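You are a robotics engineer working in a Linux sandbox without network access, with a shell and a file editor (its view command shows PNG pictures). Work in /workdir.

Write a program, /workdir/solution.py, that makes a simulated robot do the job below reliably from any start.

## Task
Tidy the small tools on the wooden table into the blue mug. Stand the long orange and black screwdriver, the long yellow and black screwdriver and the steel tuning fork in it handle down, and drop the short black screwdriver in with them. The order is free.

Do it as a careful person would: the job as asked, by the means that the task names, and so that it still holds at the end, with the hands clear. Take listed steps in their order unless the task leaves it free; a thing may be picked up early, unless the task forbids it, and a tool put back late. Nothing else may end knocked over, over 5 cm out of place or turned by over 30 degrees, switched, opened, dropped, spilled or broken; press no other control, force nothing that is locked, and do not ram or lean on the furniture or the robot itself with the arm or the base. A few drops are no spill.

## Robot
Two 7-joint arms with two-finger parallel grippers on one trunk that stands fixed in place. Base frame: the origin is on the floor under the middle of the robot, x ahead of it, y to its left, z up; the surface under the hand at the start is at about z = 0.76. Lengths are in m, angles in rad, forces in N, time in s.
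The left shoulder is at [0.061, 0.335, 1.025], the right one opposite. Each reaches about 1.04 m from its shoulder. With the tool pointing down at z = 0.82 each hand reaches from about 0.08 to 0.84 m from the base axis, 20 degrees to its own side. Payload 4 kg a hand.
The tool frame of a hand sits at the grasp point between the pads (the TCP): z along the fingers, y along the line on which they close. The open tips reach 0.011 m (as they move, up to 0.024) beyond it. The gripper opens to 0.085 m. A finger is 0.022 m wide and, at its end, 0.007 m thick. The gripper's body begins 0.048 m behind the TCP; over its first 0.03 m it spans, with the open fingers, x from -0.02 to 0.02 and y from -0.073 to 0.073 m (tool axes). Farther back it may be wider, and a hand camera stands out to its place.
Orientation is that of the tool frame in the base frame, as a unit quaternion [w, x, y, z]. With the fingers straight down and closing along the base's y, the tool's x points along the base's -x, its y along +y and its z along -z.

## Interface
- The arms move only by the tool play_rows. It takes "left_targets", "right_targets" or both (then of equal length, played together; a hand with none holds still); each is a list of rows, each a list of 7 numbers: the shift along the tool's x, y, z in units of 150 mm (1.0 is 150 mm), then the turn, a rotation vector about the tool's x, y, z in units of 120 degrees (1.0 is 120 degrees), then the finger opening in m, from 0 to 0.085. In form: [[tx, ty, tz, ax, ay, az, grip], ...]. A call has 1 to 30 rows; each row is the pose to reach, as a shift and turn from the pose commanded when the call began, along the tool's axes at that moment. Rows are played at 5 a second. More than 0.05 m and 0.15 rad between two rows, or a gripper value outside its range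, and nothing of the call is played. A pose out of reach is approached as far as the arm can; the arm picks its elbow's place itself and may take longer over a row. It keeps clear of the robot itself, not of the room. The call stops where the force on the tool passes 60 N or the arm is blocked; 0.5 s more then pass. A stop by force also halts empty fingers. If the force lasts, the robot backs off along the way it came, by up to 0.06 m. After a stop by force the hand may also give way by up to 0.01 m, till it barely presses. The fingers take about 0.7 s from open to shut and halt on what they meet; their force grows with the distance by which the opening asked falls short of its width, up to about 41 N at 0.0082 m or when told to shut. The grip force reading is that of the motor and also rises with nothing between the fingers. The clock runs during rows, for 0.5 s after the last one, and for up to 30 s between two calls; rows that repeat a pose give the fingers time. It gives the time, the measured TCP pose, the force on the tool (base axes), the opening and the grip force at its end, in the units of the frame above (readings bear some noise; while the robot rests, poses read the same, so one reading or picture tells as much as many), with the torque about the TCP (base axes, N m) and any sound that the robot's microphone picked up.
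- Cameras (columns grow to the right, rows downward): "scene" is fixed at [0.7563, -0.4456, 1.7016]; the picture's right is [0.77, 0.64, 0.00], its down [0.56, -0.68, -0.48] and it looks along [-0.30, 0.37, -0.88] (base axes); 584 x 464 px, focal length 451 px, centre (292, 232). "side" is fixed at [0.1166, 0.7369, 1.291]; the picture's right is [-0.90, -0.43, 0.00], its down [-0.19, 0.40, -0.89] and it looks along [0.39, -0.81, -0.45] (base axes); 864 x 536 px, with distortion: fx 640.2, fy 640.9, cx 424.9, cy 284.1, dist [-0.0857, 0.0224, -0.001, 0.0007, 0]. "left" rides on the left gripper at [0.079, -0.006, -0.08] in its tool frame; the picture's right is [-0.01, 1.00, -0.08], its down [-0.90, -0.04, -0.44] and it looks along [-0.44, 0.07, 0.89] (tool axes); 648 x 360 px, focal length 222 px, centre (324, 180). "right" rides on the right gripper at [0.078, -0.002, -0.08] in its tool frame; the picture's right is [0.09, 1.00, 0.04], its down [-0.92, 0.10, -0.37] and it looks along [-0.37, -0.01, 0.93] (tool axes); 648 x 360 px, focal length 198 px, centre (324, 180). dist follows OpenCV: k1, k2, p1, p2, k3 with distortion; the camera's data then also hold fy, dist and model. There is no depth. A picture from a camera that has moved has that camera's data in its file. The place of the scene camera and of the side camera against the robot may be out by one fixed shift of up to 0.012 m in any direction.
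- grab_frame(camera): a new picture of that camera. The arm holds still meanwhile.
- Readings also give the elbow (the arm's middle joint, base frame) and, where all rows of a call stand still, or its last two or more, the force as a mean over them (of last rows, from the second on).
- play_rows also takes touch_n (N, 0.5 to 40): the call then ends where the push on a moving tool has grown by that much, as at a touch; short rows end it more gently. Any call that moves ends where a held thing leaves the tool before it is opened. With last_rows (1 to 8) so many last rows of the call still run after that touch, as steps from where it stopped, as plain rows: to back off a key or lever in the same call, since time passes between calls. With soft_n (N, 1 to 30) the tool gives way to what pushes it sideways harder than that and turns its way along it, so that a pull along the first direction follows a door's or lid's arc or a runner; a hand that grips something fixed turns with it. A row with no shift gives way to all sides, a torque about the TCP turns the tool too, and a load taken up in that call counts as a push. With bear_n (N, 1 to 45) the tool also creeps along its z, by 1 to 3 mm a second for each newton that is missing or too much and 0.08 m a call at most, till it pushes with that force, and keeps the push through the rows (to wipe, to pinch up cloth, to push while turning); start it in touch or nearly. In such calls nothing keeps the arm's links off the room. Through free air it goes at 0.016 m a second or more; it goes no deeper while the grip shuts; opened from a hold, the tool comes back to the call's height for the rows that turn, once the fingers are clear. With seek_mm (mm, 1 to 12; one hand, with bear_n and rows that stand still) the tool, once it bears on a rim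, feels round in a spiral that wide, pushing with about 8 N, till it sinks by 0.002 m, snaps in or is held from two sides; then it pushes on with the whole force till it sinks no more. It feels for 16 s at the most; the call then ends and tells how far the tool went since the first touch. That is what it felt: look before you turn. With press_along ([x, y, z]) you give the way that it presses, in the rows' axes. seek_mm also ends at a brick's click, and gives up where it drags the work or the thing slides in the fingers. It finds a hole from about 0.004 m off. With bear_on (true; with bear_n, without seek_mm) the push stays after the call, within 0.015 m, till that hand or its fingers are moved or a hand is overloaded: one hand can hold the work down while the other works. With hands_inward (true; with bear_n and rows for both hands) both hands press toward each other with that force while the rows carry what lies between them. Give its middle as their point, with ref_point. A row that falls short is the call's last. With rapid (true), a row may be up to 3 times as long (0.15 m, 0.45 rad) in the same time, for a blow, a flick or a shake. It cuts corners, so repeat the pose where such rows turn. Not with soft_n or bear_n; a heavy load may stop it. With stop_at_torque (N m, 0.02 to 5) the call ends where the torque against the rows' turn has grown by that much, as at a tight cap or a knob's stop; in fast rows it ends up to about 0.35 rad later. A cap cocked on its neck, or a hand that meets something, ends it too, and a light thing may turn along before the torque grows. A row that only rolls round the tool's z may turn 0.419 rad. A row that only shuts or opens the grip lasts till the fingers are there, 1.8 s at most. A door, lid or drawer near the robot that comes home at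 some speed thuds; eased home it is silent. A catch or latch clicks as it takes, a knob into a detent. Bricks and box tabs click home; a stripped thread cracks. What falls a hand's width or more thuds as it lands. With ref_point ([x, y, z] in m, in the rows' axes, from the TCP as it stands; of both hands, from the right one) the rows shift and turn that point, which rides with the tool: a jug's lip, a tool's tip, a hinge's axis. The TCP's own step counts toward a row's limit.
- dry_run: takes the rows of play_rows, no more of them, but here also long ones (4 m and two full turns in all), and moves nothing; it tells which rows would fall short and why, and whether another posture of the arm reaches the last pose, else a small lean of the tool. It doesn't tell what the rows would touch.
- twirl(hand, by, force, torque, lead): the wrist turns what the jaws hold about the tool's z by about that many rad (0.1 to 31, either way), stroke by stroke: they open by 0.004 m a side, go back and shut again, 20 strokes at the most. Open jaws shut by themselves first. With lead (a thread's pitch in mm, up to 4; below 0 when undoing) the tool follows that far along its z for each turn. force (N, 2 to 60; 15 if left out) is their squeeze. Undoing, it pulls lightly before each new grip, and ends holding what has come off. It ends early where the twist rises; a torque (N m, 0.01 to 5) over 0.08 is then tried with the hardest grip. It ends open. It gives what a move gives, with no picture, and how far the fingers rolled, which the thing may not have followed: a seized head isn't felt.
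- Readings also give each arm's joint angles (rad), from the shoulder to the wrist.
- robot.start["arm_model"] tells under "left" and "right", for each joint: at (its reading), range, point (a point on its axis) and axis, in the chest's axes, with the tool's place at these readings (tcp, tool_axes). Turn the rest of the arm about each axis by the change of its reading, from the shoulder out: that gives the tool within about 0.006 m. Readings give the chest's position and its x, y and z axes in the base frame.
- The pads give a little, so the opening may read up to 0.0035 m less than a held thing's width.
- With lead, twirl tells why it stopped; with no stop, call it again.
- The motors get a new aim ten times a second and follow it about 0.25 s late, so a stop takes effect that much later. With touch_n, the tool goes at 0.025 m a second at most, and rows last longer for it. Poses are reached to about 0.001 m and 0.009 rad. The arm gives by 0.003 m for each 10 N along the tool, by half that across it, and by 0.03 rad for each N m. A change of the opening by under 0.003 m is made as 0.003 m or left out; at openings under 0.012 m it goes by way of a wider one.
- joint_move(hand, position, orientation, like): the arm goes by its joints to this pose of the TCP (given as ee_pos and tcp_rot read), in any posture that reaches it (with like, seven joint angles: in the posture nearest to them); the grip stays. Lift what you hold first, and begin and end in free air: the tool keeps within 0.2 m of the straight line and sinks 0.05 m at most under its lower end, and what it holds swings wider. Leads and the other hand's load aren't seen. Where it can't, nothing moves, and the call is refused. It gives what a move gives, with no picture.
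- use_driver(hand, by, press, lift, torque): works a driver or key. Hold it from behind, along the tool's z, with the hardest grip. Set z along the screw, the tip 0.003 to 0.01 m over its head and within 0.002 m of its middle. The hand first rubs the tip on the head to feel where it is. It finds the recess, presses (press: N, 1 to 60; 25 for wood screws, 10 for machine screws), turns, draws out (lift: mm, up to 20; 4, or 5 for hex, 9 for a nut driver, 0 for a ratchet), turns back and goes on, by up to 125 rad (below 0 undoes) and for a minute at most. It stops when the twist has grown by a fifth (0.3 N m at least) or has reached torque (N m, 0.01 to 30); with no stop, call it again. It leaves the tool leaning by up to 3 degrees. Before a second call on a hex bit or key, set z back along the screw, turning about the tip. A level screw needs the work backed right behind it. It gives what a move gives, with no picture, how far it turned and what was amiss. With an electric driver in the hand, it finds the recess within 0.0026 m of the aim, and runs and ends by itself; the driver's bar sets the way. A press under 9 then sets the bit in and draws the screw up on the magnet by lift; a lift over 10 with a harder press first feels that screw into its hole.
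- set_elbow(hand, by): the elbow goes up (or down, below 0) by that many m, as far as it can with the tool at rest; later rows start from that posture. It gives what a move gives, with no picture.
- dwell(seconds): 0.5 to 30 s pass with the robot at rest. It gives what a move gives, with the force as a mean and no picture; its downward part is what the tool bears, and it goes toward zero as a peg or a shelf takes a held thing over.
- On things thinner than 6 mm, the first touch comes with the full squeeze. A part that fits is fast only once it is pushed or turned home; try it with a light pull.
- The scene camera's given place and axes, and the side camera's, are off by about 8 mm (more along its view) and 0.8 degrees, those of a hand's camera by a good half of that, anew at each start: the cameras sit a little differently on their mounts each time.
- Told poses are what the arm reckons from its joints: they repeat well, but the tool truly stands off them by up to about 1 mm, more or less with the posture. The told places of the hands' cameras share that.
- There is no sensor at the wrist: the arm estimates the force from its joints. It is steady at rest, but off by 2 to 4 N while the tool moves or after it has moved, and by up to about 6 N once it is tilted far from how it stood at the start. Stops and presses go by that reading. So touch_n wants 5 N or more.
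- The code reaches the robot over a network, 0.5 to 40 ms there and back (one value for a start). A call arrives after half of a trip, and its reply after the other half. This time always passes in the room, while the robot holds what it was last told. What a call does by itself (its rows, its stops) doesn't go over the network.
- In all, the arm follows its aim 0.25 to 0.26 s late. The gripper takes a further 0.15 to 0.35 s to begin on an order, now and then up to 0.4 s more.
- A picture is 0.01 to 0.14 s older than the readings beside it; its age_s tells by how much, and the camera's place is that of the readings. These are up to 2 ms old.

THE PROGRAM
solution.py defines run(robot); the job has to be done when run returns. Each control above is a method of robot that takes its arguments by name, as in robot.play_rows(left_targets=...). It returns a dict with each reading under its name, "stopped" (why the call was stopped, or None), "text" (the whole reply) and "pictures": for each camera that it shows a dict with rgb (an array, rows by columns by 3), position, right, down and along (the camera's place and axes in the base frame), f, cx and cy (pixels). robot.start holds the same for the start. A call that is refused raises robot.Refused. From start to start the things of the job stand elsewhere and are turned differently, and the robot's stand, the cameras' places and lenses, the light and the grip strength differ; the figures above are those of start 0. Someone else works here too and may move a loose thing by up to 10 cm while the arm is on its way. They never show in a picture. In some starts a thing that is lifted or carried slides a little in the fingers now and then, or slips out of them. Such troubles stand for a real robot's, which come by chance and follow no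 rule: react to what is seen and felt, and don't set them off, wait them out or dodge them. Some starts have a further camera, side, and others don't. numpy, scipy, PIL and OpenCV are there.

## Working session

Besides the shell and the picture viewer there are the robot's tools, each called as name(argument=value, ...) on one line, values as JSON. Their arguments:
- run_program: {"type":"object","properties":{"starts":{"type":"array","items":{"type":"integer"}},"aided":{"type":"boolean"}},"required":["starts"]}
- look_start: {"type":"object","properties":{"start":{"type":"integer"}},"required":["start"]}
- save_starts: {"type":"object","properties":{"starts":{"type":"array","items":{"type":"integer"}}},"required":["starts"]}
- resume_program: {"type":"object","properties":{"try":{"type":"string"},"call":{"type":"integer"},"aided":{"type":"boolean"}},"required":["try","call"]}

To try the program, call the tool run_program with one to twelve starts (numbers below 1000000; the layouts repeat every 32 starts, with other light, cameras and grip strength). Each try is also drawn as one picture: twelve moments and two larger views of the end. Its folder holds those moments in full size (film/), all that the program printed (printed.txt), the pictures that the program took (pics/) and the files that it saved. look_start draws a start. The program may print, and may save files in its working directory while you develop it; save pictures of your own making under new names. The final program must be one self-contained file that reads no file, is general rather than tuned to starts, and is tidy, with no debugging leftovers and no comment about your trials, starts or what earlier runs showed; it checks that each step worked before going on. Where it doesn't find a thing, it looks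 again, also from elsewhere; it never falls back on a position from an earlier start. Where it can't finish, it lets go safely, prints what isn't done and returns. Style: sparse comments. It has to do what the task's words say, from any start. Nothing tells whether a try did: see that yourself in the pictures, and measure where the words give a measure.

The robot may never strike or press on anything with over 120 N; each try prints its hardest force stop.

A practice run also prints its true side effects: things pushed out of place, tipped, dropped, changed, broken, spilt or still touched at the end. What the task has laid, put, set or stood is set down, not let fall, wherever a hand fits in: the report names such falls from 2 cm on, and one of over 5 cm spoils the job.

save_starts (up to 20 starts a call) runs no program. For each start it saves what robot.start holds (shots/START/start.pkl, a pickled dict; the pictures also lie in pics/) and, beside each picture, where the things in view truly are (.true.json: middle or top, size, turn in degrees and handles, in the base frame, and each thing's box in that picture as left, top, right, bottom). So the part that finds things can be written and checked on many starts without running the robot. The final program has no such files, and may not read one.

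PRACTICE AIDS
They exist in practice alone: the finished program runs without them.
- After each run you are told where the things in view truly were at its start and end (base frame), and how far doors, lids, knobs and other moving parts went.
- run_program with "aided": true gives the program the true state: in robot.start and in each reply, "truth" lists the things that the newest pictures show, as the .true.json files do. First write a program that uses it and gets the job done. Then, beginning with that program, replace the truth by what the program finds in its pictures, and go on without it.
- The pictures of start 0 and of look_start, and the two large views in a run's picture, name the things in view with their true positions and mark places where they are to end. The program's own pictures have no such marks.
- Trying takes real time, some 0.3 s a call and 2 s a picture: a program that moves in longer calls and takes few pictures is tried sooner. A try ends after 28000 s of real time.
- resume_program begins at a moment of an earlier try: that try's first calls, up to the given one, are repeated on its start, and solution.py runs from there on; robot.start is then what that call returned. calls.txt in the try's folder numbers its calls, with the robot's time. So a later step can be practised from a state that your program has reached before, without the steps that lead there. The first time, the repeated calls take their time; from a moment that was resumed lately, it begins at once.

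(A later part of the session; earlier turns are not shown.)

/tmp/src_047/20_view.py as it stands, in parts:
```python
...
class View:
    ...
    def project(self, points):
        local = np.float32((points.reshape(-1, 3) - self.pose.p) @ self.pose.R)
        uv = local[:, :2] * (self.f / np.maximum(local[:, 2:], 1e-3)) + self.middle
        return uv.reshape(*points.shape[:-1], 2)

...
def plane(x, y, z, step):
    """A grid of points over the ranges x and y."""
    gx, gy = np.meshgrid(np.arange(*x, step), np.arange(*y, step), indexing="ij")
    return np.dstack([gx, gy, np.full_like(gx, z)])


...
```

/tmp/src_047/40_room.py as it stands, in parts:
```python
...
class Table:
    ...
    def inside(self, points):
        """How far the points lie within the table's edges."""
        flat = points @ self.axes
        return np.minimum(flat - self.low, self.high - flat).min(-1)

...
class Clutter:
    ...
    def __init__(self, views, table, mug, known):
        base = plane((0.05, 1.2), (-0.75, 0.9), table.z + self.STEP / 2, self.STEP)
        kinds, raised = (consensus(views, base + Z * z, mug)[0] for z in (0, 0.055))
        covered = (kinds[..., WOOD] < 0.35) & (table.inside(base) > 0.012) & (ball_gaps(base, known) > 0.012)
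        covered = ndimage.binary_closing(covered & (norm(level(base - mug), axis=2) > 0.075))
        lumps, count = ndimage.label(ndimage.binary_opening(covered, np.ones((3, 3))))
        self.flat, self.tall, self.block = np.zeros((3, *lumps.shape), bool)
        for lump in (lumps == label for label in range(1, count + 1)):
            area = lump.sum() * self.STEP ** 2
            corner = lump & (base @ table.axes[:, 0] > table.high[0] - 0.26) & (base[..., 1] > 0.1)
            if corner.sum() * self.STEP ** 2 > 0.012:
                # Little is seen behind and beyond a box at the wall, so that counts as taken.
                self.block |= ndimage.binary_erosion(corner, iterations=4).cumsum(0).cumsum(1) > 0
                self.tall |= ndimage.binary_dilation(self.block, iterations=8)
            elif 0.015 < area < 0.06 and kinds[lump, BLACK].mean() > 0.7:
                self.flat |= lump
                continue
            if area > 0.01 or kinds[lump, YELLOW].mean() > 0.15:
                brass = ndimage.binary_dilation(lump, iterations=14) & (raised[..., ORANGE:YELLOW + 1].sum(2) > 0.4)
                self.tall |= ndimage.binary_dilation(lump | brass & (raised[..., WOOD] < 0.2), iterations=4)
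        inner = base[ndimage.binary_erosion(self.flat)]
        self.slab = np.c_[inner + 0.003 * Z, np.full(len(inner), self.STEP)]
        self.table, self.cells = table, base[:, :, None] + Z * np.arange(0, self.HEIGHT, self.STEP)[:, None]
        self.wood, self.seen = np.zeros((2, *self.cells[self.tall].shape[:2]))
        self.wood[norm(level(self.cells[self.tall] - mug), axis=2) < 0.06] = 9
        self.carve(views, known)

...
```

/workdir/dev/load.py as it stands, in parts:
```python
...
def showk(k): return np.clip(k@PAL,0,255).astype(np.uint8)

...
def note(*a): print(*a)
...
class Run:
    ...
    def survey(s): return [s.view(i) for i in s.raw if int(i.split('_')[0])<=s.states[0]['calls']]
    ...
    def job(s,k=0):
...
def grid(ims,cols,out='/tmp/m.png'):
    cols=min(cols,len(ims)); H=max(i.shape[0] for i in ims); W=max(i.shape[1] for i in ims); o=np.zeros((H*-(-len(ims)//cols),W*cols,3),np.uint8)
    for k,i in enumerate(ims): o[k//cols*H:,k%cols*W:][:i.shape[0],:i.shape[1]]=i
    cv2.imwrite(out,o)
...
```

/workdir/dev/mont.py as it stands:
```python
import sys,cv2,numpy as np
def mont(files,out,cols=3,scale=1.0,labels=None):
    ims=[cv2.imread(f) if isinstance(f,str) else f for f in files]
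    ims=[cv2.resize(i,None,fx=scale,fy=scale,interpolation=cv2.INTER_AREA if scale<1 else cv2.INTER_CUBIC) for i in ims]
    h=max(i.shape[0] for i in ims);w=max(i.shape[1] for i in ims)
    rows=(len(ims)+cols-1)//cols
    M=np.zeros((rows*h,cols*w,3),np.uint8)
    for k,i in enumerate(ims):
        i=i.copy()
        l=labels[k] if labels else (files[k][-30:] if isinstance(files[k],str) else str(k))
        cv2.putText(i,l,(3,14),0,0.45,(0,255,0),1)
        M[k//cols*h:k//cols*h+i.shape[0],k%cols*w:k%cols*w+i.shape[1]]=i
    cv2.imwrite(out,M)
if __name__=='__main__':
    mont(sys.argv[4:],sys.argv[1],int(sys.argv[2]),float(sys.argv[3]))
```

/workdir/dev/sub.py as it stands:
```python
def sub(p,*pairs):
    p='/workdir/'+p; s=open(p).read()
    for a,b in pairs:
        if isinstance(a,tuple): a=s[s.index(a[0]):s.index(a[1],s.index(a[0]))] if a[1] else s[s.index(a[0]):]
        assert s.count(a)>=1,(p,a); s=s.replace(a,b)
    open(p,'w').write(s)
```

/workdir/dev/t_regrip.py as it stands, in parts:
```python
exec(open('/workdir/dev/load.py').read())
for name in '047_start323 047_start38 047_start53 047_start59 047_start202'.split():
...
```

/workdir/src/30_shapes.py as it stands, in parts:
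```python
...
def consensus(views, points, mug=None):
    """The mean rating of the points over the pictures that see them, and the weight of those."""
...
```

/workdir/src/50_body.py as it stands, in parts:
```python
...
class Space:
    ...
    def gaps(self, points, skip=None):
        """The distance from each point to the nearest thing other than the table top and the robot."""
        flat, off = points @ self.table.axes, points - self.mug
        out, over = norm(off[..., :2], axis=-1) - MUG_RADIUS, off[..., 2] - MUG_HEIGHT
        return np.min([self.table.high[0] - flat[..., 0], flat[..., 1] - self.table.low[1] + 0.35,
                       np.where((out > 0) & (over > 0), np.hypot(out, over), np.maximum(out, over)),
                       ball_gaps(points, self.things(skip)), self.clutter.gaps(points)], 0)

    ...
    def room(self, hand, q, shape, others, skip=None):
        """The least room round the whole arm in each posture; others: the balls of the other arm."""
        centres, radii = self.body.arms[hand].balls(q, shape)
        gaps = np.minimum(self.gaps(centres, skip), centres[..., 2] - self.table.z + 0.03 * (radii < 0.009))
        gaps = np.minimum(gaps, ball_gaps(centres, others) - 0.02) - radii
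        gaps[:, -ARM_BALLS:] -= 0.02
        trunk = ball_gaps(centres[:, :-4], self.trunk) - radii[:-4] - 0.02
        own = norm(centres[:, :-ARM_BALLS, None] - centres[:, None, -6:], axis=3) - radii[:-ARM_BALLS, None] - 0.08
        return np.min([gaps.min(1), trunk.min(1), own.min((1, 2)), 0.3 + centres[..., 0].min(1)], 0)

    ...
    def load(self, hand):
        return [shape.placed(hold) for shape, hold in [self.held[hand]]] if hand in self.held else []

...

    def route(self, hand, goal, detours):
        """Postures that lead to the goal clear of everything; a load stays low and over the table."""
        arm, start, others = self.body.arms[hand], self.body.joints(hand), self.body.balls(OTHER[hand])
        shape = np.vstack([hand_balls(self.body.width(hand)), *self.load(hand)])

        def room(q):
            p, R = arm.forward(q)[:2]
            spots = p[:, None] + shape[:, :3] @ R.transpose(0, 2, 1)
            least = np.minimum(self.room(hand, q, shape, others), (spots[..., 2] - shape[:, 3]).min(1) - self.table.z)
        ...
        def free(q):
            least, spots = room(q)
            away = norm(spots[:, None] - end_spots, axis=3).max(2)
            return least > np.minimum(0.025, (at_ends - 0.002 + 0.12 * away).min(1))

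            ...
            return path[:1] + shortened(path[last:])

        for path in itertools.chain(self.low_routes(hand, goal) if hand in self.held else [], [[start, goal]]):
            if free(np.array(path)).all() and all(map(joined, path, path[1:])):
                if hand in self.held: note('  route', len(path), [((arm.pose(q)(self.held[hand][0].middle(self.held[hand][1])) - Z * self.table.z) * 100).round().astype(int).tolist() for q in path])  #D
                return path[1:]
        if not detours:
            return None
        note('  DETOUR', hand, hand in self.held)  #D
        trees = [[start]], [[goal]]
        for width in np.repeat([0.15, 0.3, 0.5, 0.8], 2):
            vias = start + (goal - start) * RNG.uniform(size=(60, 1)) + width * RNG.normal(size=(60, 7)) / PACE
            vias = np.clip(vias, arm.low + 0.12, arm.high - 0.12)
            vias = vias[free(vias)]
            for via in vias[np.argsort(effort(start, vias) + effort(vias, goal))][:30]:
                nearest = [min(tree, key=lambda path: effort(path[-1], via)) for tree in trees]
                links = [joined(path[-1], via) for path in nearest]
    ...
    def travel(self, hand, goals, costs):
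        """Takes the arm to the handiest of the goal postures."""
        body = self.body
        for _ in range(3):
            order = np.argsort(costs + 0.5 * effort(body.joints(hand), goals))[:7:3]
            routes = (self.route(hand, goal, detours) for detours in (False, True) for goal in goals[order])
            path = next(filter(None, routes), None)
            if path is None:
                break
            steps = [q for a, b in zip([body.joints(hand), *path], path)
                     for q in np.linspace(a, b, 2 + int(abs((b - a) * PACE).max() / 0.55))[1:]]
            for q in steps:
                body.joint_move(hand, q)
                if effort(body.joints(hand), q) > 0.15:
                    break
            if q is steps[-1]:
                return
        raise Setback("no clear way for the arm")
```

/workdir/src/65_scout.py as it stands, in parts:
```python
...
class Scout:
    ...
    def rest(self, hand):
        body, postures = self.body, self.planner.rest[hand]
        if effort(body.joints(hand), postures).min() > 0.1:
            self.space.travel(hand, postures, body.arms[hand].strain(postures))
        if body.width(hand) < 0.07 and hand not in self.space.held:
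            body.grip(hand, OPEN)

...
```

View /tmp/m.png

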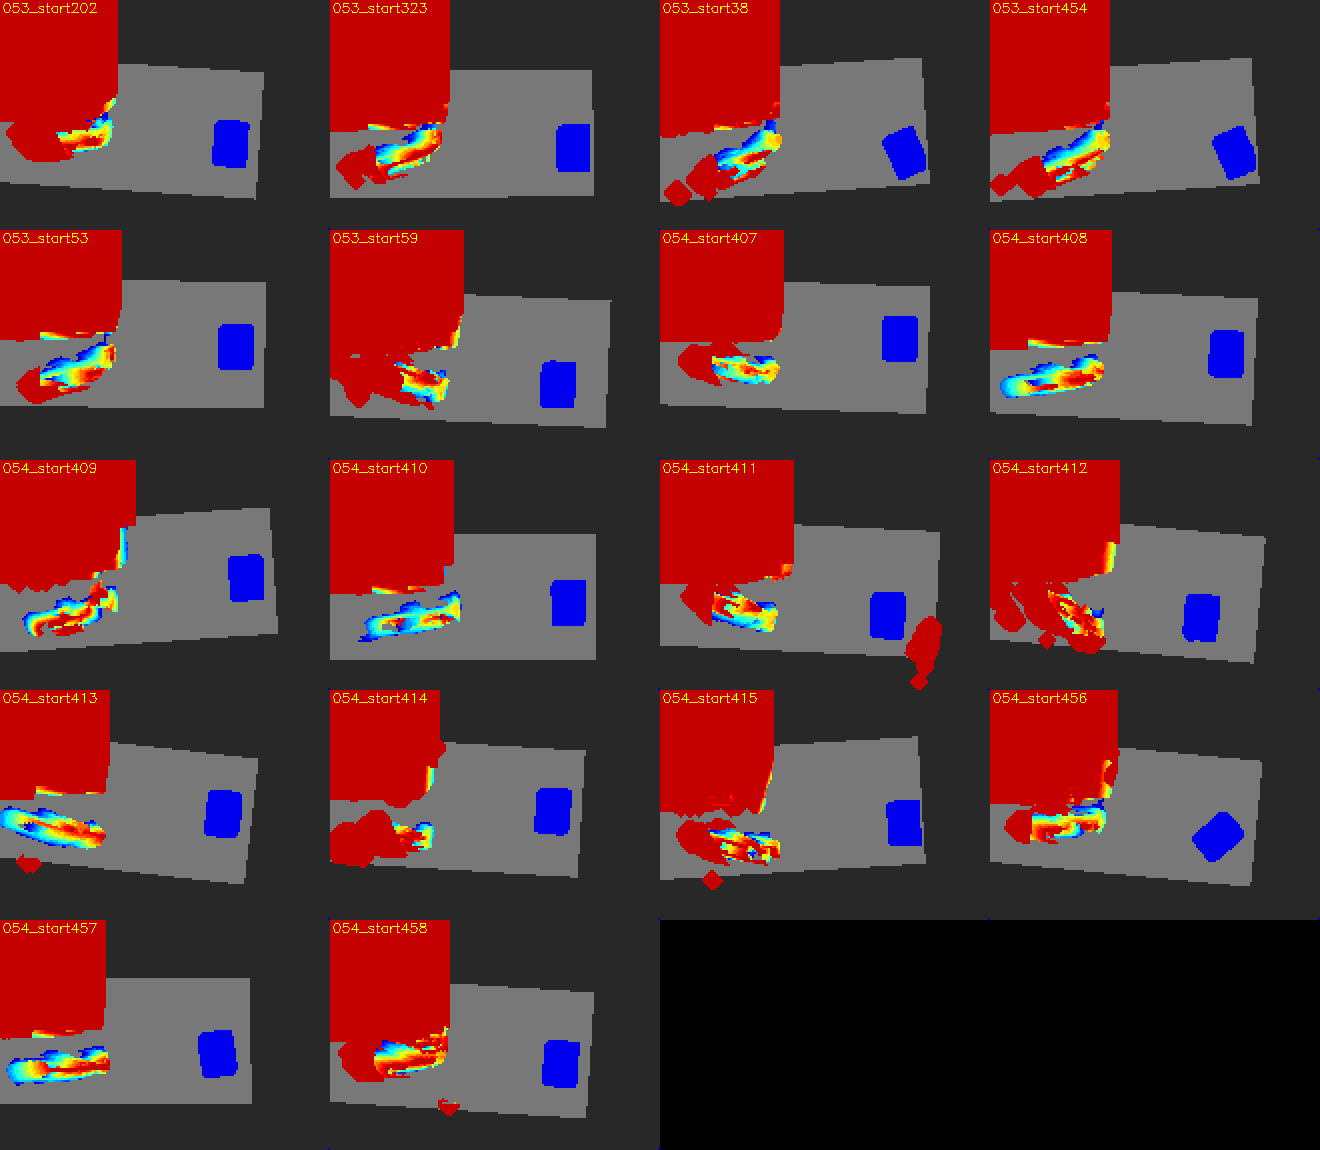

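```bash
cd /workdir && cat > /tmp/t411c.py <<'E'
exec(open('dev/load.py').read())
r=Run('054_start411'); j=r.job(0); sp=j.space; V=r.survey()
base=plane((0.05,1.2),(-.75,.9),sp.table.z+.005,.004)
k=consensus(V,base,sp.mug)[0]
ims=[showk(k[...,:6])[::-1,::-1].copy()]
for v in V:
    if v.camera=='left': continue
    uv=v.project(base); im=cv2.remap(v.rgb[...,::-1].copy(),uv[...,0].astype(np.float32),uv[...,1].astype(np.float32),1)[::-1,::-1].copy(); cv2.putText(im,v.ident,(2,12),0,.45,(0,255,255)); ims.append(im)
grid(ims,3)
E
python3 /tmp/t411c.py; sed -n 1,181p src/20_view.py
```

```text
# ---------------------------------------------------------------- pictures

WOOD, BLACK, STEEL, ORANGE, YELLOW, BLUE, PLAIN = range(7)


def blur(image, sigma):
    return cv2.GaussianBlur(image.astype(np.float32), (0, 0), sigma)


def ramp(value, zero, one):
    return np.clip((value - zero) / (one - zero), 0, 1)


def pack(image, kind=np.uint8):
    """Ratings of up to 1 as small integers, to spare memory."""
    return (np.clip(image, -1, 1) * np.iinfo(kind).max).round().astype(kind)


def unpack(image):
    return image / np.float32(np.iinfo(image.dtype).max) if image.dtype.kind in "iu" else image


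def sample(image, uv):
    flat = uv.reshape(-1, 2)
    grid = np.zeros((len(flat) // 1024 + 1, 1024, 2), np.float32)
    grid.reshape(-1, 2)[:len(flat)] = flat
    values = cv2.remap(image, grid, None, cv2.INTER_LINEAR).reshape(-1, *image.shape[2:])
    return unpack(values[:len(flat)]).reshape(uv.shape[:-1] + image.shape[2:])


class View:
    """One picture with its camera; clear is 0 where the robot is in the way."""

    def __init__(self, camera, picture, robot_balls, offset):
        self.camera, self.robot_balls = camera, robot_balls
        self.rgb = np.ascontiguousarray(picture["rgb"], np.uint8)
        self.f = np.array([picture["f"], picture.get("fy") or picture["f"]], np.float32)
        self.middle = np.array([picture["cx"], picture["cy"]], np.float32) - 0.5
        if picture.get("dist") is not None:
            lens = np.vstack([np.c_[np.diag(self.f), self.middle], Z])
            self.rgb = cv2.undistort(self.rgb, lens, np.array(picture["dist"], float))
        axes = np.column_stack([picture[key] for key in ("right", "down", "along")])
        self.told = Pose(np.array(picture["position"], float), rot(rotvec(axes)))
        gy, gx = np.gradient(blur(self.rgb, 0.5), axis=(0, 1)) / (blur(self.rgb, 3) + 25)
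        size = np.sqrt(dot(gx, gx) + dot(gy, gy)) + 1e-6
        fine = np.dstack([dot(gx, gx) - dot(gy, gy), 2 * dot(gx, gy)]) / (size * (size + 0.3))[..., None]
        self.edges = pack(1.6 * blur(fine, 2.5), np.int16), pack(fine, np.int16)
        self.correct(offset)

    def correct(self, offset):
        self.pose = self.told @ offset
        rays, hidden = self.rays(2), False
        for *centre, radius in self.robot_balls:
            centre, radius = np.float32(centre - self.pose.p), radius * 1.05 + 0.001
            if norm(centre) > radius + 0.02:
                hidden = hidden | (rays @ centre > np.sqrt(centre @ centre - radius ** 2))
        self.clear = cv2.resize(pack(np.float32(~hidden)), self.rgb.shape[1::-1])
        self.clear[[0, 1, -2, -1]] = self.clear[:, [0, 1, -2, -1]] = 0

    def sight(self, uv):
        flat = (uv - self.middle) / self.f
        return unit(np.concatenate([flat, np.ones_like(flat[..., :1])], -1))

    def rays(self, step):
        v, u = np.mgrid[:self.rgb.shape[0]:step, :self.rgb.shape[1]:step] + (step - 1) / 2
        return np.float32(self.sight(np.dstack([u, v])) @ self.pose.R.T)

    def project(self, points):
        local = np.float32((points.reshape(-1, 3) - self.pose.p) @ self.pose.R)
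        uv = local[:, :2] * (self.f / np.maximum(local[:, 2:], 1e-3)) + self.middle
        return uv.reshape(*points.shape[:-1], 2)

    def at(self, image, points):
        return sample(image, self.project(points))

    def log(self):
        return np.log(blur(self.rgb, 0.5) + 10)

    def wood_samples(self):
        points = plane((0.4, 0.75), (-0.25, 0.3), 0.76, 0.01)
        colours = self.at(self.log(), points)[self.at(self.clear, points) > 0.99]
        return colours[(colours[:, 0] > colours[:, 2] + 0.25) & (colours[:, 0] > 3.9)]

    def sort_colours(self, wood):
        """Rates each pixel from 0 to 1 for each kind of surface, against this camera's colour of the wood."""
        log = self.log()
        shade = (np.exp(log[..., 1:2]) - 10) / (np.exp(wood[1]) - 10)
        red, _, blue = cv2.split(blur(log - np.log(shade * (np.exp(wood) - 10) + 10), 0.5))
        light = log.max(2) - wood[0]
        bare = ramp(np.hypot(1.4 * red, blue), 0.2, 0.12) * ramp(light, -0.95, -0.65)
        weight = bare[..., None] + 1e-3
        around = cv2.blur(bare[..., None] * log + 1e-3 * wood, (25, 25)) / cv2.blur(weight, (25, 25))[..., None]
        odd = log - around
        blues = ramp(blue - red, 0.65, 0.95)
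        steel = np.maximum(ramp(odd[..., 2] - odd[..., 0], 0.1, 0.3), ramp(abs(odd[..., 0]), 0.15, 0.45))
        glare = cv2.morphologyEx(log.min(2), cv2.MORPH_OPEN, np.ones((15, 15), np.uint8))
        steel *= 1 - ramp(glare - wood[2], 0.1, 0.2) * ramp(log.min(2) - glare, 0.2, 0.08)
        black = ramp(light - np.clip(blue - red, -0.5, 0.25), -0.75, -1.25) * (1 - blues)
        orange = ramp(red, 0.12, 0.28) * ramp(light, -1.4, -0.9)
        yellow = ramp(blue, -0.2, -0.4) * ramp(red, 0.2, 0.08) * ramp(light, -1.0, -0.5)
        kinds = np.dstack([bare, black, steel, orange, yellow, blues, 1 - steel])
        self.kinds = pack(kinds * unpack(self.clear)[..., None])


def skew_lines(a, da, b, db):
    """The gap between two lines of sight, and how far along each they pass."""
    across = np.cross(da, db)
    size = norm(across, axis=-1) + 1e-9
    return (dot(b - a, across) / size, dot(np.cross(b - a, db), across) / size ** 2,
            dot(np.cross(b - a, da), across) / size ** 2)


def shared_features(views):
    """Rows of (view, view, sight, sight, tolerance) for the spots that two pictures share."""
    sift = cv2.SIFT_create(1500, 3, 0.015, 10, 1.6, enable_precise_upscale=True)
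    found, rows = [], [np.empty((0, 9))]
    for index, view in enumerate(views):
        grey = np.uint8(255 * (cv2.cvtColor(view.rgb, cv2.COLOR_RGB2GRAY) / 255) ** 0.7)
        spots, marks = sift.detectAndCompute(grey, np.uint8(blur(unpack(view.clear), 2) > 0.99))
        if len(spots) > 10:
            slop = (0.2 + 0.04 * np.array([spot.size for spot in spots])) / view.f[0]
            found.append((index, view.told, view.sight(np.array([spot.pt for spot in spots])),
                          np.sqrt(marks / marks.sum(1, keepdims=True)), slop))
    for (i, a, sight_a, marks_a, slop_a), (j, b, sight_b, marks_b, slop_b) in itertools.combinations(found, 2):
        if norm(a.p - b.p) < 0.05:
            continue
        likeness = marks_a @ marks_b.T
        mate = likeness.argmax(1)
        second, best = np.partition(likeness, -2, 1)[:, -2:].T
        gap, far_a, far_b = skew_lines(a.p, sight_a @ a.R.T, b.p, sight_b[mate] @ b.R.T)
        good = ((likeness.argmax(0)[mate] == np.arange(len(mate))) & (1 - best < 0.75 * (1 - second))
                & (abs(gap) < 0.012 + 0.015 * (far_a + far_b))
                & (np.minimum(far_a, far_b) > 0.16) & (np.maximum(far_a, far_b) < 2.5))
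        tolerance = np.hypot(far_a * slop_a, far_b * slop_b[mate])
        rows.append(np.c_[np.tile([i, j], (len(mate), 1)), sight_a, sight_b[mate], tolerance][good])
    return np.vstack(rows)


def calibrate(views):
    """How each camera truly sits against its told place, from the spots that the pictures share."""
    cameras = sorted({view.camera for view in views})
    owner = [cameras.index(view.camera) for view in views]
    spread = np.array([np.repeat((0.004, 0.008) if camera in HANDS else (0.012, 0.015), 3) for camera in cameras])
    places, axes = (np.array(part) for part in zip(*(view.told for view in views)))
    rows = shared_features(views)
    i, j = rows[:, :2].T.astype(int)

    def misses(x):
        offset = (x.reshape(-1, 6) * spread)[owner]
        p, R = places + dot(axes, offset[:, None, :3]), axes @ rot(offset[:, 3:])
        return skew_lines(p[i], dot(R[i], rows[:, None, 2:5]), p[j], dot(R[j], rows[:, None, 5:8]))[0] / rows[:, 8]

    x = np.zeros(spread.size)
    for width in 1.5 + np.geomspace(40, 0.02, 40):
        miss = misses(x)
        J = np.array([(misses(x + 1e-3 * e) - miss) / 1e-3 for e in np.eye(len(x))])
        weighted = J / (1 + (miss / width) ** 2) ** 1.5
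        x -= np.linalg.solve(weighted @ J.T + np.eye(len(x)), weighted @ miss + x)
    return {camera: Pose(o[:3], rot(o[3:])) for camera, o in zip(cameras, x.reshape(-1, 6) * spread)}


def plane(x, y, z, step):
    """A grid of points over the ranges x and y."""
    gx, gy = np.meshgrid(np.arange(*x, step), np.arange(*y, step), indexing="ij")
    return np.dstack([gx, gy, np.full_like(gx, z)])


def table_height(views):
    """The height at which the wood's grain agrees best among the pictures."""
    heights, agreement = np.arange(0.735, 0.786, 0.001), []
    layers = []
    for view in views:
        grey = view.log()[..., :2].mean(2)
        grain = np.clip(blur(grey, 0.6) - blur(grey, 3), -0.05, 0.05)
        layers.append(grain * ramp(blur(unpack(view.kinds[..., WOOD]), 3), 0.9, 1))
    for z in heights:
        points = plane((0.25, 0.85), (-0.4, 0.4), z, 0.004)
        grains = np.array([view.at(layer, points) for view, layer in zip(views, layers)])
        agreement.append((grains.sum(0) ** 2).sum() - (grains ** 2).sum())
    weight = ramp(np.array(agreement), 0.9 * max(agreement), max(agreement))
    return float(heights @ weight / weight.sum())
```

View /tmp/m.png

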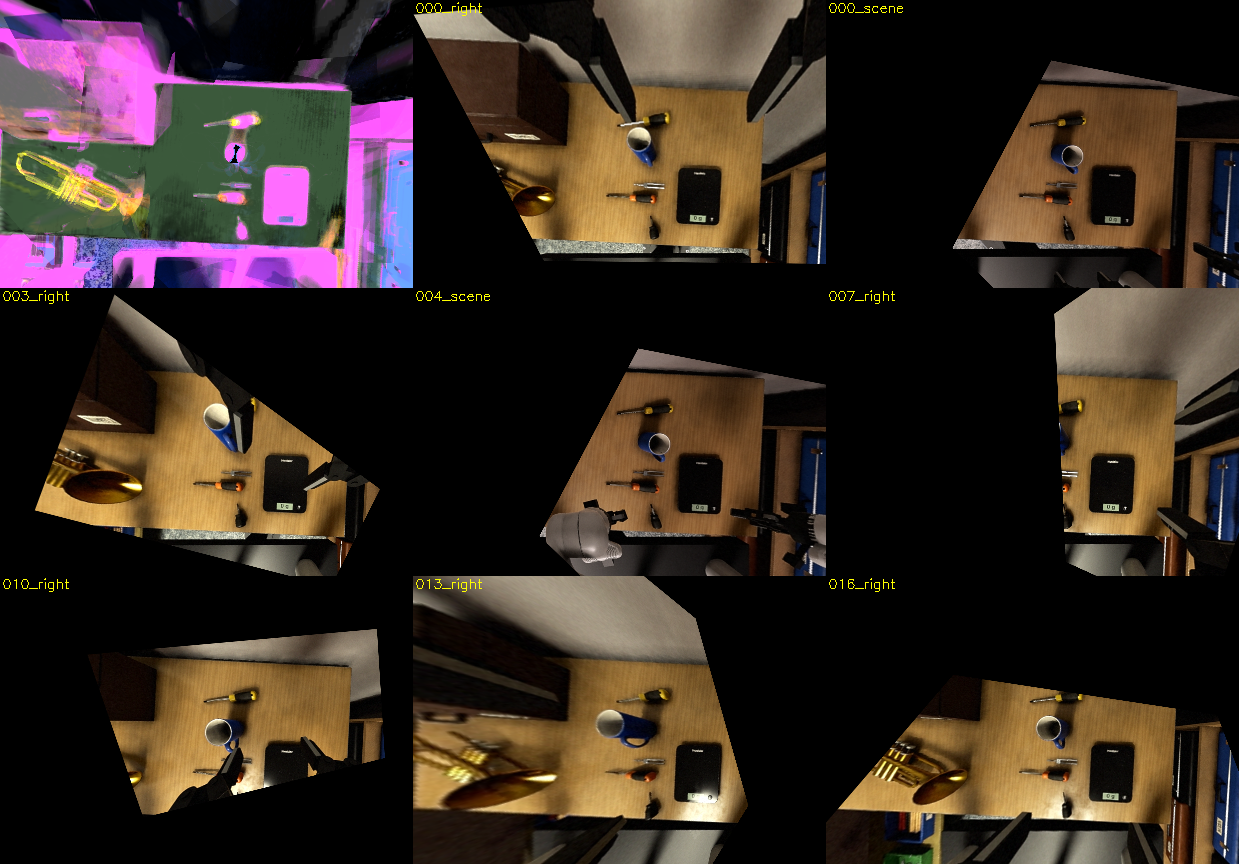

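```bash
cd /workdir && cat > /tmp/e.py <<'E'
exec(open('dev/sub.py').read())
sub('src/40_room.py',
("        inner = base[ndimage.binary_erosion(self.flat)]\n",
 "        self.tall &= table.inside(base) > -0.03\n        inner = base[ndimage.binary_erosion(self.flat)]\n"))
sub('src/50_body.py',
("        return np.min([gaps.min(1), trunk.min(1), own.min((1, 2)), 0.3 + centres[..., 0].min(1)], 0)",
 "        return np.min([gaps[:, :-1].min(1), trunk.min(1), own.min((1, 2)), 0.3 + centres[..., 0].min(1)], 0)"),
("    def route(self, hand, goal, detours):","    def route(self, hand, goal, detours, margin):"),
("np.minimum(0.025, (at_ends","np.minimum(margin, (at_ends"),
("note('  DETOUR', hand, hand in self.held)","note('  DETOUR', hand, hand in self.held, margin)"),
("            routes = (self.route(hand, goal, detours) for detours in (False, True) for goal in goals[order])\n",
 "            routes = (self.route(hand, goal, detours, margin)\n"
 "                      for detours, margin in ((False, 0.025), (True, 0.025), (True, 0.01)) for goal in goals[order])\n"))
E
python3 /tmp/e.py && cat > /tmp/t411d.py <<'E'
exec(open('dev/load.py').read()); r=Run('054_start411'); j=r.job(1)
b,sp=j.body,j.space
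g=j.planner.rest['right'][-1]
print(sp.route('right',g,False,.025))
E
python3 /tmp/t411d.py; cat src/60_plan.py
```

```text
[array([ 0.183, -0.339,  0.483,  1.799, -0.142,  1.487, -2.053])]
# ---------------------------------------------------------------- choosing grasps and places

Grasp = namedtuple("Grasp", "hold gap width cost pull", defaults=[0])
Option = namedtuple("Option", "cost hand grasp postures costs")
NO_WAY = 50


def make_grasp(shape, place, tilt, roll, up):
    """A pinch across the lying tool; the hand leans by tilt, and has its camera, toward the end that up names."""
    nearest = shape.balls[abs(shape.balls[:, 2] - place).argmin()]
    width = 2 * (abs(nearest[1]) + nearest[3])
    gap = width + (0.018 if abs(roll) < 15 else 0.008)
    R = turns(Z, rad(roll)) @ frame(-np.cos(rad(tilt)) * X - np.sin(rad(tilt)) * up * Z, up * Z)
    bite, lying = 0.007, shape.lying(0 * X, X, 0)
    hand = Pose(place * Z - R[:, 2] * (fingertip(width) - bite), R)
    corners = [(x, s * (g / 2 + 0.007), fingertip(g)) for g in (gap, width) for x in (-0.011, 0.011) for s in (1, -1)]
    back = max(0, 0.0004 - (lying @ hand)(np.array(corners))[:, 2].min()) / -(lying @ hand).z[2]
    if shape is not FORK and bite - back < 0.0018:
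        return None
    cost = (tilt / 35) ** 2 + (roll / 20) ** 2 + (back / 0.005) ** 2 + 2 * (width < 0.01 and shape not in LONG)
    return Grasp(hand.shifted(-back * R[:, 2]).inverse(), gap, width, cost)


def grasps(shape, *choices):
    made = (make_grasp(shape, *choice) for choice in itertools.product(*choices))
    return sorted(filter(None, made), key=lambda grasp: grasp.cost)


def standing_grasps(shape):
    """Grasps that leave the end free that goes into the mug."""
    if shape is FORK:
        return grasps(shape, [0.11], (0, 10), [0], [1])
    if shape is STUBBY:
        return grasps(shape, [0.017], (6, 16, 26, 36), (0, -12, 12), [-1])
    return grasps(shape, [0.126], (0, 10, 20, 28), (0, -10, 10), [1])


def upper_grasps(shape):
    """Grasps near the top of a tool that stands in the mug."""
    (place, twist), width = (0.115, 2) if shape is FORK else (0.16, 0.3), standing_grasps(shape)[0].width
    for turn, tilt in itertools.product(rad(range(-90, 91, 30)), rad([0, 15, 30])):
        R = frame(-np.cos(tilt) * heading(turn) - np.sin(tilt) * Z, Z)
        yield Grasp(Pose(place * Z - 0.016 * R[:, 2], R).inverse(), width + 0.014, width, twist * abs(turn))


def rim_grasps(pose, mug):
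    """Wide pinches just over the mug's rim, which catch the fork there however it leans."""
    out, width = unit(level(pose(0.1 * Z) - mug)), standing_grasps(FORK)[0].width
    for turn, lean, up in itertools.product(rad([0, -25, 25]), rad([0, -20, 20, -45, 45, -75, 75]), (1, -1)):
        R = turns(Z, bearing(out) + turn) @ turns(Y, lean) @ frame(-Z, up * X)
        pads = mug + 0.034 * out + Z * (MUG_HEIGHT + 0.003 + 0.011 * abs(R[2]).sum())
        hand = Pose(pads - R[:, 2] * (fingertip(width) - 0.011), R)
        yield Grasp(hand.inverse() @ pose, width + 0.03, width, abs(np.sin(2 * lean)) + 3 * abs(turn))


def moving_grasps(shape):
    if shape is FORK:
        return grasps(shape, (0.06, 0.085, 0.11, 0.015), (0, -10, 10, -22, 22, -35, 35), [0], (1, -1))
    places = (0.02, 0.07) if shape is STUBBY else (0.045, 0.09, 0.122)
    return grasps(shape, places, range(-45, 46, 15), (0, -10, 10, -18, 18, -23, 23, -27, 27), (1, -1))


def rakes():
    """Both fingertips on the table beside the fork, with the hand leaning over it, to draw it that way."""
    for lean, side, camera, pull in itertools.product(rad([15, 25, 35, 45]), (1, -1), (1, -1), (0.1, 0.05)):
        R = frame(side * np.sin(lean) * Y - np.cos(lean) * X, camera * Y)
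        corner = R @ [-0.011 * side * camera, 0, fingertip(0.03)]
        hand = Pose([0.0005 - FORK.rest, 0.024 * side, 0.07] - corner, R)
        yield Grasp(hand.inverse(), 0.03, 0.03, 2 + lean - 10 * pull, pull)


def squared(hold):
    """The same hold with the tool's x toward the hand, as the pads leave it."""
    return Pose(hold.p, frame(hold.z, -Z))


def centred(hold):
    """The hold once the pads have pushed the tool into the plane between them."""
    return squared(Pose(hold.p * [1, 0, 1], frame(hold.z * [1, 0, 1], Y)))


def pick_path(at):
    """The hand's way down to a pose at the table and up again."""
    near = at.shifted(0.012 * Z - 0.022 * at.z)
    return [at.shifted(0.045 * Z - 0.055 * at.z), near, at]


def aim_camera(mount, eye, target, right):
    return Pose(eye, frame(target - eye, right)) @ mount.inverse()


class Planner:
    def __init__(self, space):
        self.space, self.body = space, space.body
        self.rest, self.resting = {}, {}
        for hand, arm in self.body.arms.items():
            inward = heading(-0.8 * SIDE[hand])
            q = arm.postures(Pose(arm.shoulder + [0.24, 0.04 * SIDE[hand], 0.13], frame(0.35 * inward - Z, -inward)))
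            self.rest[hand] = q[arm.forward(q)[2][:, 3, 2] > arm.forward(q)[2][:, 3, 2].max() - 0.015]
            centres, radii = arm.balls(self.rest[hand], hand_balls(OPEN))
            self.resting[hand] = np.c_[centres.mean(0), radii + 0.01]

    def leeway(self, shape, seat):
        """The room that each tool in the mug leaves for this one to come down to the seat."""
        balls, room = shape.placed(seat), {}
        for tool, pose in self.space.standing.items():
            if tool is not shape:
                other = tool.placed(pose)[tool.balls[:, 2] > 0.06 * (tool is FORK)]
                gaps = cdist(balls[:, :2], other[:, :2]) - balls[:, 3:] - other[:, 3]
                room[tool] = gaps[balls[:, 2:3] < other[:, 2] + 0.04].min(initial=1.0)
        return room

    def place(self, shape, way, turn=0):
        """A tool's pose at its own side of the mug when the hands come along way, or by turn farther round."""
        floor = self.space.mug + Z * MUG_FLOOR
        if shape is FORK:
            out = turns(Z, turn + rad(5)) @ way
            return Pose(floor + 0.017 * out, frame(Z + 0.14 * out, -way))
        if shape is STUBBY:
            return Pose(floor - 0.018 * turns(Z, turn) @ way + Z * 0.138, frame(-Z, -way))
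        out = turns(Z, turn + rad(70)) @ way
        return Pose(floor + 0.015 * out, frame(Z + 0.04 * out, -way))

    def seat(self, shape, way):
        """Where a tool is let go in the mug: its own place, or the nearest with room."""
        def rating(turn):
            place = self.place(shape, way, turn)
            room = list(self.leeway(shape, place).values())
            if room and shape is FORK and FORK not in self.space.standing:
                grasp = standing_grasps(shape)[0]
                _, over, at = self.mug_path(shape, grasp.hold, place)
                room.append(self.space.hand_room(over.steps_to(at, 0.01, 0.1), hand_balls(grasp.width), shape) - 0.0015)
            return min([0, *room]) - 0.0006 * abs(turn)

        reach = 60 if shape is STUBBY else 180
        return self.place(shape, way, max(rad(np.arange(-reach, reach + 1, 4)), key=rating))

    def leaning(self, pose, way):
        """A standing screwdriver with its top leant away from the hands, which opens a gap for the short one."""
        butt, across = pose(0.016 * Z), np.cross(Z, way)
        side = np.sign((butt - self.space.mug) @ across) * across
        collar = self.space.mug + Z * MUG_HEIGHT + 0.011 * way + 0.0165 * side
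        return pose.turned(np.cross(pose.z, unit(collar - butt)), butt)

    def settled(self, shape, pose, way):
        """How a tool that has come down at the pose is best left for those that follow."""
        if shape not in LONG:
            return pose
        if any(tool in self.space.standing for tool in LONG if tool is not shape):
            return self.leaning(pose, way)
        return pose.shifted(0.004 * unit(level(pose.p - self.space.mug)))

    def mug_path(self, shape, hold, seat):
        """The hand's way from beside the mug, over its rim and down to the seat."""
        at = seat @ squared(hold).inverse()
        over = at.shifted(Z * (self.space.mug[2] + MUG_HEIGHT + 0.04 - shape.placed(seat)[:, 2].min()))
        return [over.shifted(0.08 * unit(level(seat.R[:, 0]))), over, at]

    def picks(self, shape, pose, hand, grasp, brush=0):
        path = pick_path(pose @ grasp.hold.inverse())
        return self.space.chains(hand, path, hand_balls(grasp.gap) - brush, self.resting[OTHER[hand]], shape)

    def puts(self, shape, seat, hand, grasp, brush=0):
        path = self.mug_path(shape, grasp.hold, seat)
        path.append(path[-1].shifted(-0.08 * path[-1].z))
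        return self.space.chains(hand, path, hand_balls(grasp.width) - brush, self.resting[OTHER[hand]], shape)

    def put_cost(self, shape, seat, brush=0):
        """The least cost of bringing the tool to the seat in a plain grasp."""
        plain = [grasp for grasp in standing_grasps(shape) if abs(grasp.hold.R[1, 0]) < 0.01]
        return min(grasp.cost + self.puts(shape, seat, hand, grasp, brush)[2].min(initial=NO_WAY)
                   for hand in HANDS for grasp in plain)

    def options(self, shape, pose, seats):
        """For each seat, the ways to take the tool from the pose and stand it there without changing the grip."""
        found = [[] for _ in seats]
        for hand, grasp in itertools.product(HANDS, standing_grasps(shape)):
            postures, _, costs = self.picks(shape, pose, hand, grasp)
            for options, seat in zip(found, seats if len(postures) else []):
                later, _, later_costs = self.puts(shape, seat, hand, grasp)
                if len(later):
                    total = grasp.cost + costs + (later_costs + 0.5 * effort(postures[:, None], later)).min(1)
                    options.append(Option(total.min(), hand, grasp, postures, total))
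        return [sorted(options, key=lambda option: option.cost) for options in found]

    def choose_way(self):
        """The side from which the hands can best bring all the tools to the mug."""
        ways = heading(rad(np.arange(-90, 91, 15)))
        total = np.zeros(len(ways))
        for shape, pose in self.space.lying.items():
            seats = [self.seat(shape, way) for way in ways]
            for k, options in enumerate(self.options(shape, pose, seats)):
                total[k] += min([4 + self.put_cost(shape, seats[k])] + [option.cost for option in options])
        note('ways', total)  #D
        return ways[total.argmin()]

    def regrips(self, shape, pose, goal, choices, seat):
        """Ways to bring a tool in the mug from the pose to the goal, first those that also reach the seat."""
        found = []
        for hand, grasp in itertools.product(HANDS, choices):
            start, end = pose @ grasp.hold.inverse(), goal @ grasp.hold.inverse()
            path = [start.shifted(-0.08 * start.z), start, end]
            q, _, costs = self.space.chains(hand, path, hand_balls(grasp.gap) - BRUSH, self.resting[OTHER[hand]], shape)
            if len(q):
                onward = self.puts(shape, seat, hand, grasp._replace(hold=centred(grasp.hold)))[2].min(initial=3)
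                found.append(Option(grasp.cost + costs.min() + onward, hand, grasp, q, costs))
        return sorted(found, key=lambda option: option.cost)

    def takes(self, shape, brush=0):
        """Ways to take the tool only to lay it down elsewhere."""
        pose, found = self.space.lying[shape], []
        for hand in HANDS:
            tried = ((grasp, *self.picks(shape, pose, hand, grasp, brush)) for grasp in moving_grasps(shape))
            able = (Option(g.cost + costs.min(), hand, g, q, costs) for g, q, _, costs in tried if len(q))
            found += itertools.islice(able, 16)
        return sorted(found + (self.pulls() if shape is FORK else []), key=lambda option: option.cost)

    def pulls(self):
        """Ways to draw the fork nearer; it is too flat for the pinch of a hand that leans across it."""
        space, pose, found = self.space, self.space.lying[FORK], []
        for hand, rake in itertools.product(HANDS, rakes()):
            at = pose @ rake.hold.inverse()
            pull = -rake.pull * unit(level(at.z))
            swept = pose(FORK.balls[:, :3]) + np.linspace(0.3 * pull, pull, 5)[:, None] + 0.01 * Z
            if unit(pull) @ X < -0.6 and min(space.gaps(swept, FORK).min(), space.table.inside(swept).min()) > 0.015:
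                path = pick_path(at) + pick_path(at.shifted(pull))[::-1]
                q, _, costs = space.chains(hand, path, hand_balls(rake.gap), self.resting[OTHER[hand]], FORK)
                found += [Option(rake.cost + costs.min(), hand, rake, q, costs)] if len(q) else []
        return found

    def landings(self, shape, hand, grasp, seat):
        """Free places on the table for the held tool, first those from which it can best go to the seat."""
        space, table, pose = self.space, self.space.table, self.body.pose(hand) @ grasp.hold
        places = [shape.lying(middle, way, table.z) for way in heading(rad(np.arange(0, 360, 30)))
                  for middle in plane((0.3, 0.8), (-0.3, 0.3), 0, 0.04).reshape(-1, 3)]
        points = np.array([place(shape.balls[::3, :3]) for place in places])
        room = np.minimum(space.gaps(points + 0.01 * Z, shape), table.inside(points) - 0.03).min(1)
        change = [norm(shape.middle(place) - shape.middle(pose)) + 0.05 * norm(place.z - pose.z) for place in places]
        rating = ramp(room, 0.09, 0.03) + 2 * np.array(change)
        found = []
        for k in [k for k in np.argsort(rating) if room[k] > 0.025][:200]:
            postures, _, costs = self.picks(shape, places[k], hand, grasp)
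            if len(postures):
                onward = min([option.cost for option in self.options(shape, places[k], [seat])[0]], default=NO_WAY)
                total = rating[k] + (costs + 0.5 * effort(self.body.joints(hand), postures)).min() + onward
                found.append((total, places[k], postures, costs))
            if sum(entry[0] < NO_WAY for entry in found) >= 10 or len(found) >= 40:
                break
        return [entry[1:] for entry in sorted(found, key=lambda entry: entry[0])]

    def lookouts(self, hand, mount, target, others, cost_of):
        """Postures from which the hand's camera sees the target, and their costs."""
        places = [(cost_of(way, rise, distance), target + distance * (np.cos(rise) * way + np.sin(rise) * Z))
                  for way in heading(rad(np.arange(0, 360, 15))) for rise in rad([22, 36, 50, 65])
                  for distance in (0.24, 0.3, 0.38)]
        postures, costs = [np.empty((0, 7))], [np.empty(0)]
        for cost, eye in sorted(places, key=lambda place: place[0]):
            if ball_gaps(np.linspace(eye, target + 0.1 * unit(eye - target), 8), others).min() < 0.025:
                continue
            for roll in rad([0, 90, -90]):
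                right = rot(roll * unit(target - eye)) @ np.cross(target - eye, Z)
                q, _, strain = self.space.chains(hand, [aim_camera(mount, eye, target, right)],
                                                 hand_balls(OPEN) + [0, 0, 0, 0.012], others)
                postures.append(q)
                costs.append(cost + strain + 0.2 * abs(roll))
            if sum(len(q) > 0 for q in postures) >= 10:
                break
        return np.vstack(postures), np.hstack(costs)
```

```bash
cd /workdir && grep -n -B14 -A14 NUDGE runs/054_start408/log.txt | cut -c1-230
```

```text
110-[204 363s] #50 standing orange q 0.80 seen 0.52 d [3 1 1] [ 0 -1  0] H [-2 -2 47] AT [[2, 15, 23], [3, 16, 97]]
111-[204 363s] #51 standing tuning q 0.60 seen 0.14 d [ 3 -2  5] [ -3  -2 -18] ERR [3.5 1.2 8.1] AT [[25, -1, 32], [32, -4, 106]]
112-[204 363s]   leeway short screwdriver [25, -3, -2]
113-[208 366s] #52 held short  q 0.72 seen 1.34 d [1 0 0] [0 0 0] H [ 0  0 20]
114-[208 366s] #53 mug mug q 0.80 seen 0.45 d [0 2 0] [0 0 0] ERR [-0.7  2.6 -2.2]
115-[208 366s]   leeway short screwdriver [24, -3, -3]
116-[210 372s] down [ 0.0005 -0.0001 -0.0022] [1.4, -3.9, -2.9] 0.0357
117-[210 372s]   TRUE mug [-2.  3.  0.] 0 | cros [ 4 18 52] [  0  18 108] 93 | flat [  5 -16  54] [ 12 -17 114] 83 | tuni [26  0 67] 81 | stub [-16  -3 119] [-19  -4  93] 84
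118-[217 378s]   TRUE mug [-2.  3.  0.] 0 | cros [ 4 18 52] [  0  19 108] 93 | flat [  5 -16  54] [ 12 -16 114] 83 | tuni [26  0 67] 81 | stub [-19  -3  82] [-25  -4  57] 78
119-[217 378s] #54 mug mug q 0.84 seen 0.81 d [1 0 0] [0 0 0] ERR [-0.1  2.3 -1.9]
120-[217 378s] #55 standing short  q 0.60 seen 1.39 d [-33   2 -65] [ -11    3 -135] H [-13  18  92] AT [[13, -2, 156], [2, -1, 82]]
121-[217 378s] #56 standing yellow q 0.75 seen 0.77 d [-3  0  0] [0 0 0] H [ 3  2 47] AT [[2, -15, 25], [14, -17, 97]]
122-[217 378s] #57 standing orange q 0.69 seen 0.87 d [-2 -1  1] [0 1 0] H [ 0 -1 46] AT [[2, 15, 23], [2, 16, 97]]
123-[217 378s] #58 standing tuning q 0.83 seen 0.10 d [-1 -6  1] [ -3   1 -10] ERR [2.2 3.7 9.2] AT [[25, 4, 33], [31, -3, 107]]
124:[217 378s] NUDGE 0.07160940331291177 0.010243357750465448
125-[220 391s] pressed [ 0.0005 -0.0004  0.0025] [0.9, -4.9, 1.3]
126-[224 395s]   TRUE mug [-2.  3.  0.] 0 | cros [ 4 18 52] [  0  19 108] 93 | flat [  5 -16  54] [ 13 -15 114] 83 | tuni [26  0 67] 82 | stub [-19  -3  82] [-24  -3  57] 78
127-[224 395s] #59 mug mug q 0.84 seen 0.58 d [1 1 0] [0 0 0] ERR [ 0.6  3.8 -1.9]
128-[224 395s] #60 standing short  q 0.64 seen 1.25 d [-33   3 -62] [ -10    3 -135] H [-14  19  86] AT [[11, -2, 150], [1, -2, 77]]
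129-[224 395s] #61 standing yellow q 0.79 seen 0.69 d [ 3 -1  0] [ 0 -1  0] H [ 1  2 47] AT [[-1, -15, 25], [12, -17, 98]]
130-[224 395s] #62 standing orange q 0.73 seen 0.76 d [ 0  0 -1] [0 0 0] H [ 0 -1 47] AT [[2, 15, 23], [2, 16, 97]]
131-[224 395s] #63 standing tuning q 0.76 seen 0.07 d [ 2 -2  6] [  1  -1 -16] ERR [ 0.8  5.7 15.4] AT [[24, 5, 40], [31, 0, 113]]
132-[224 395s]   DETOUR left False
133-[233 422s] end 263 MB 77 cpu
```

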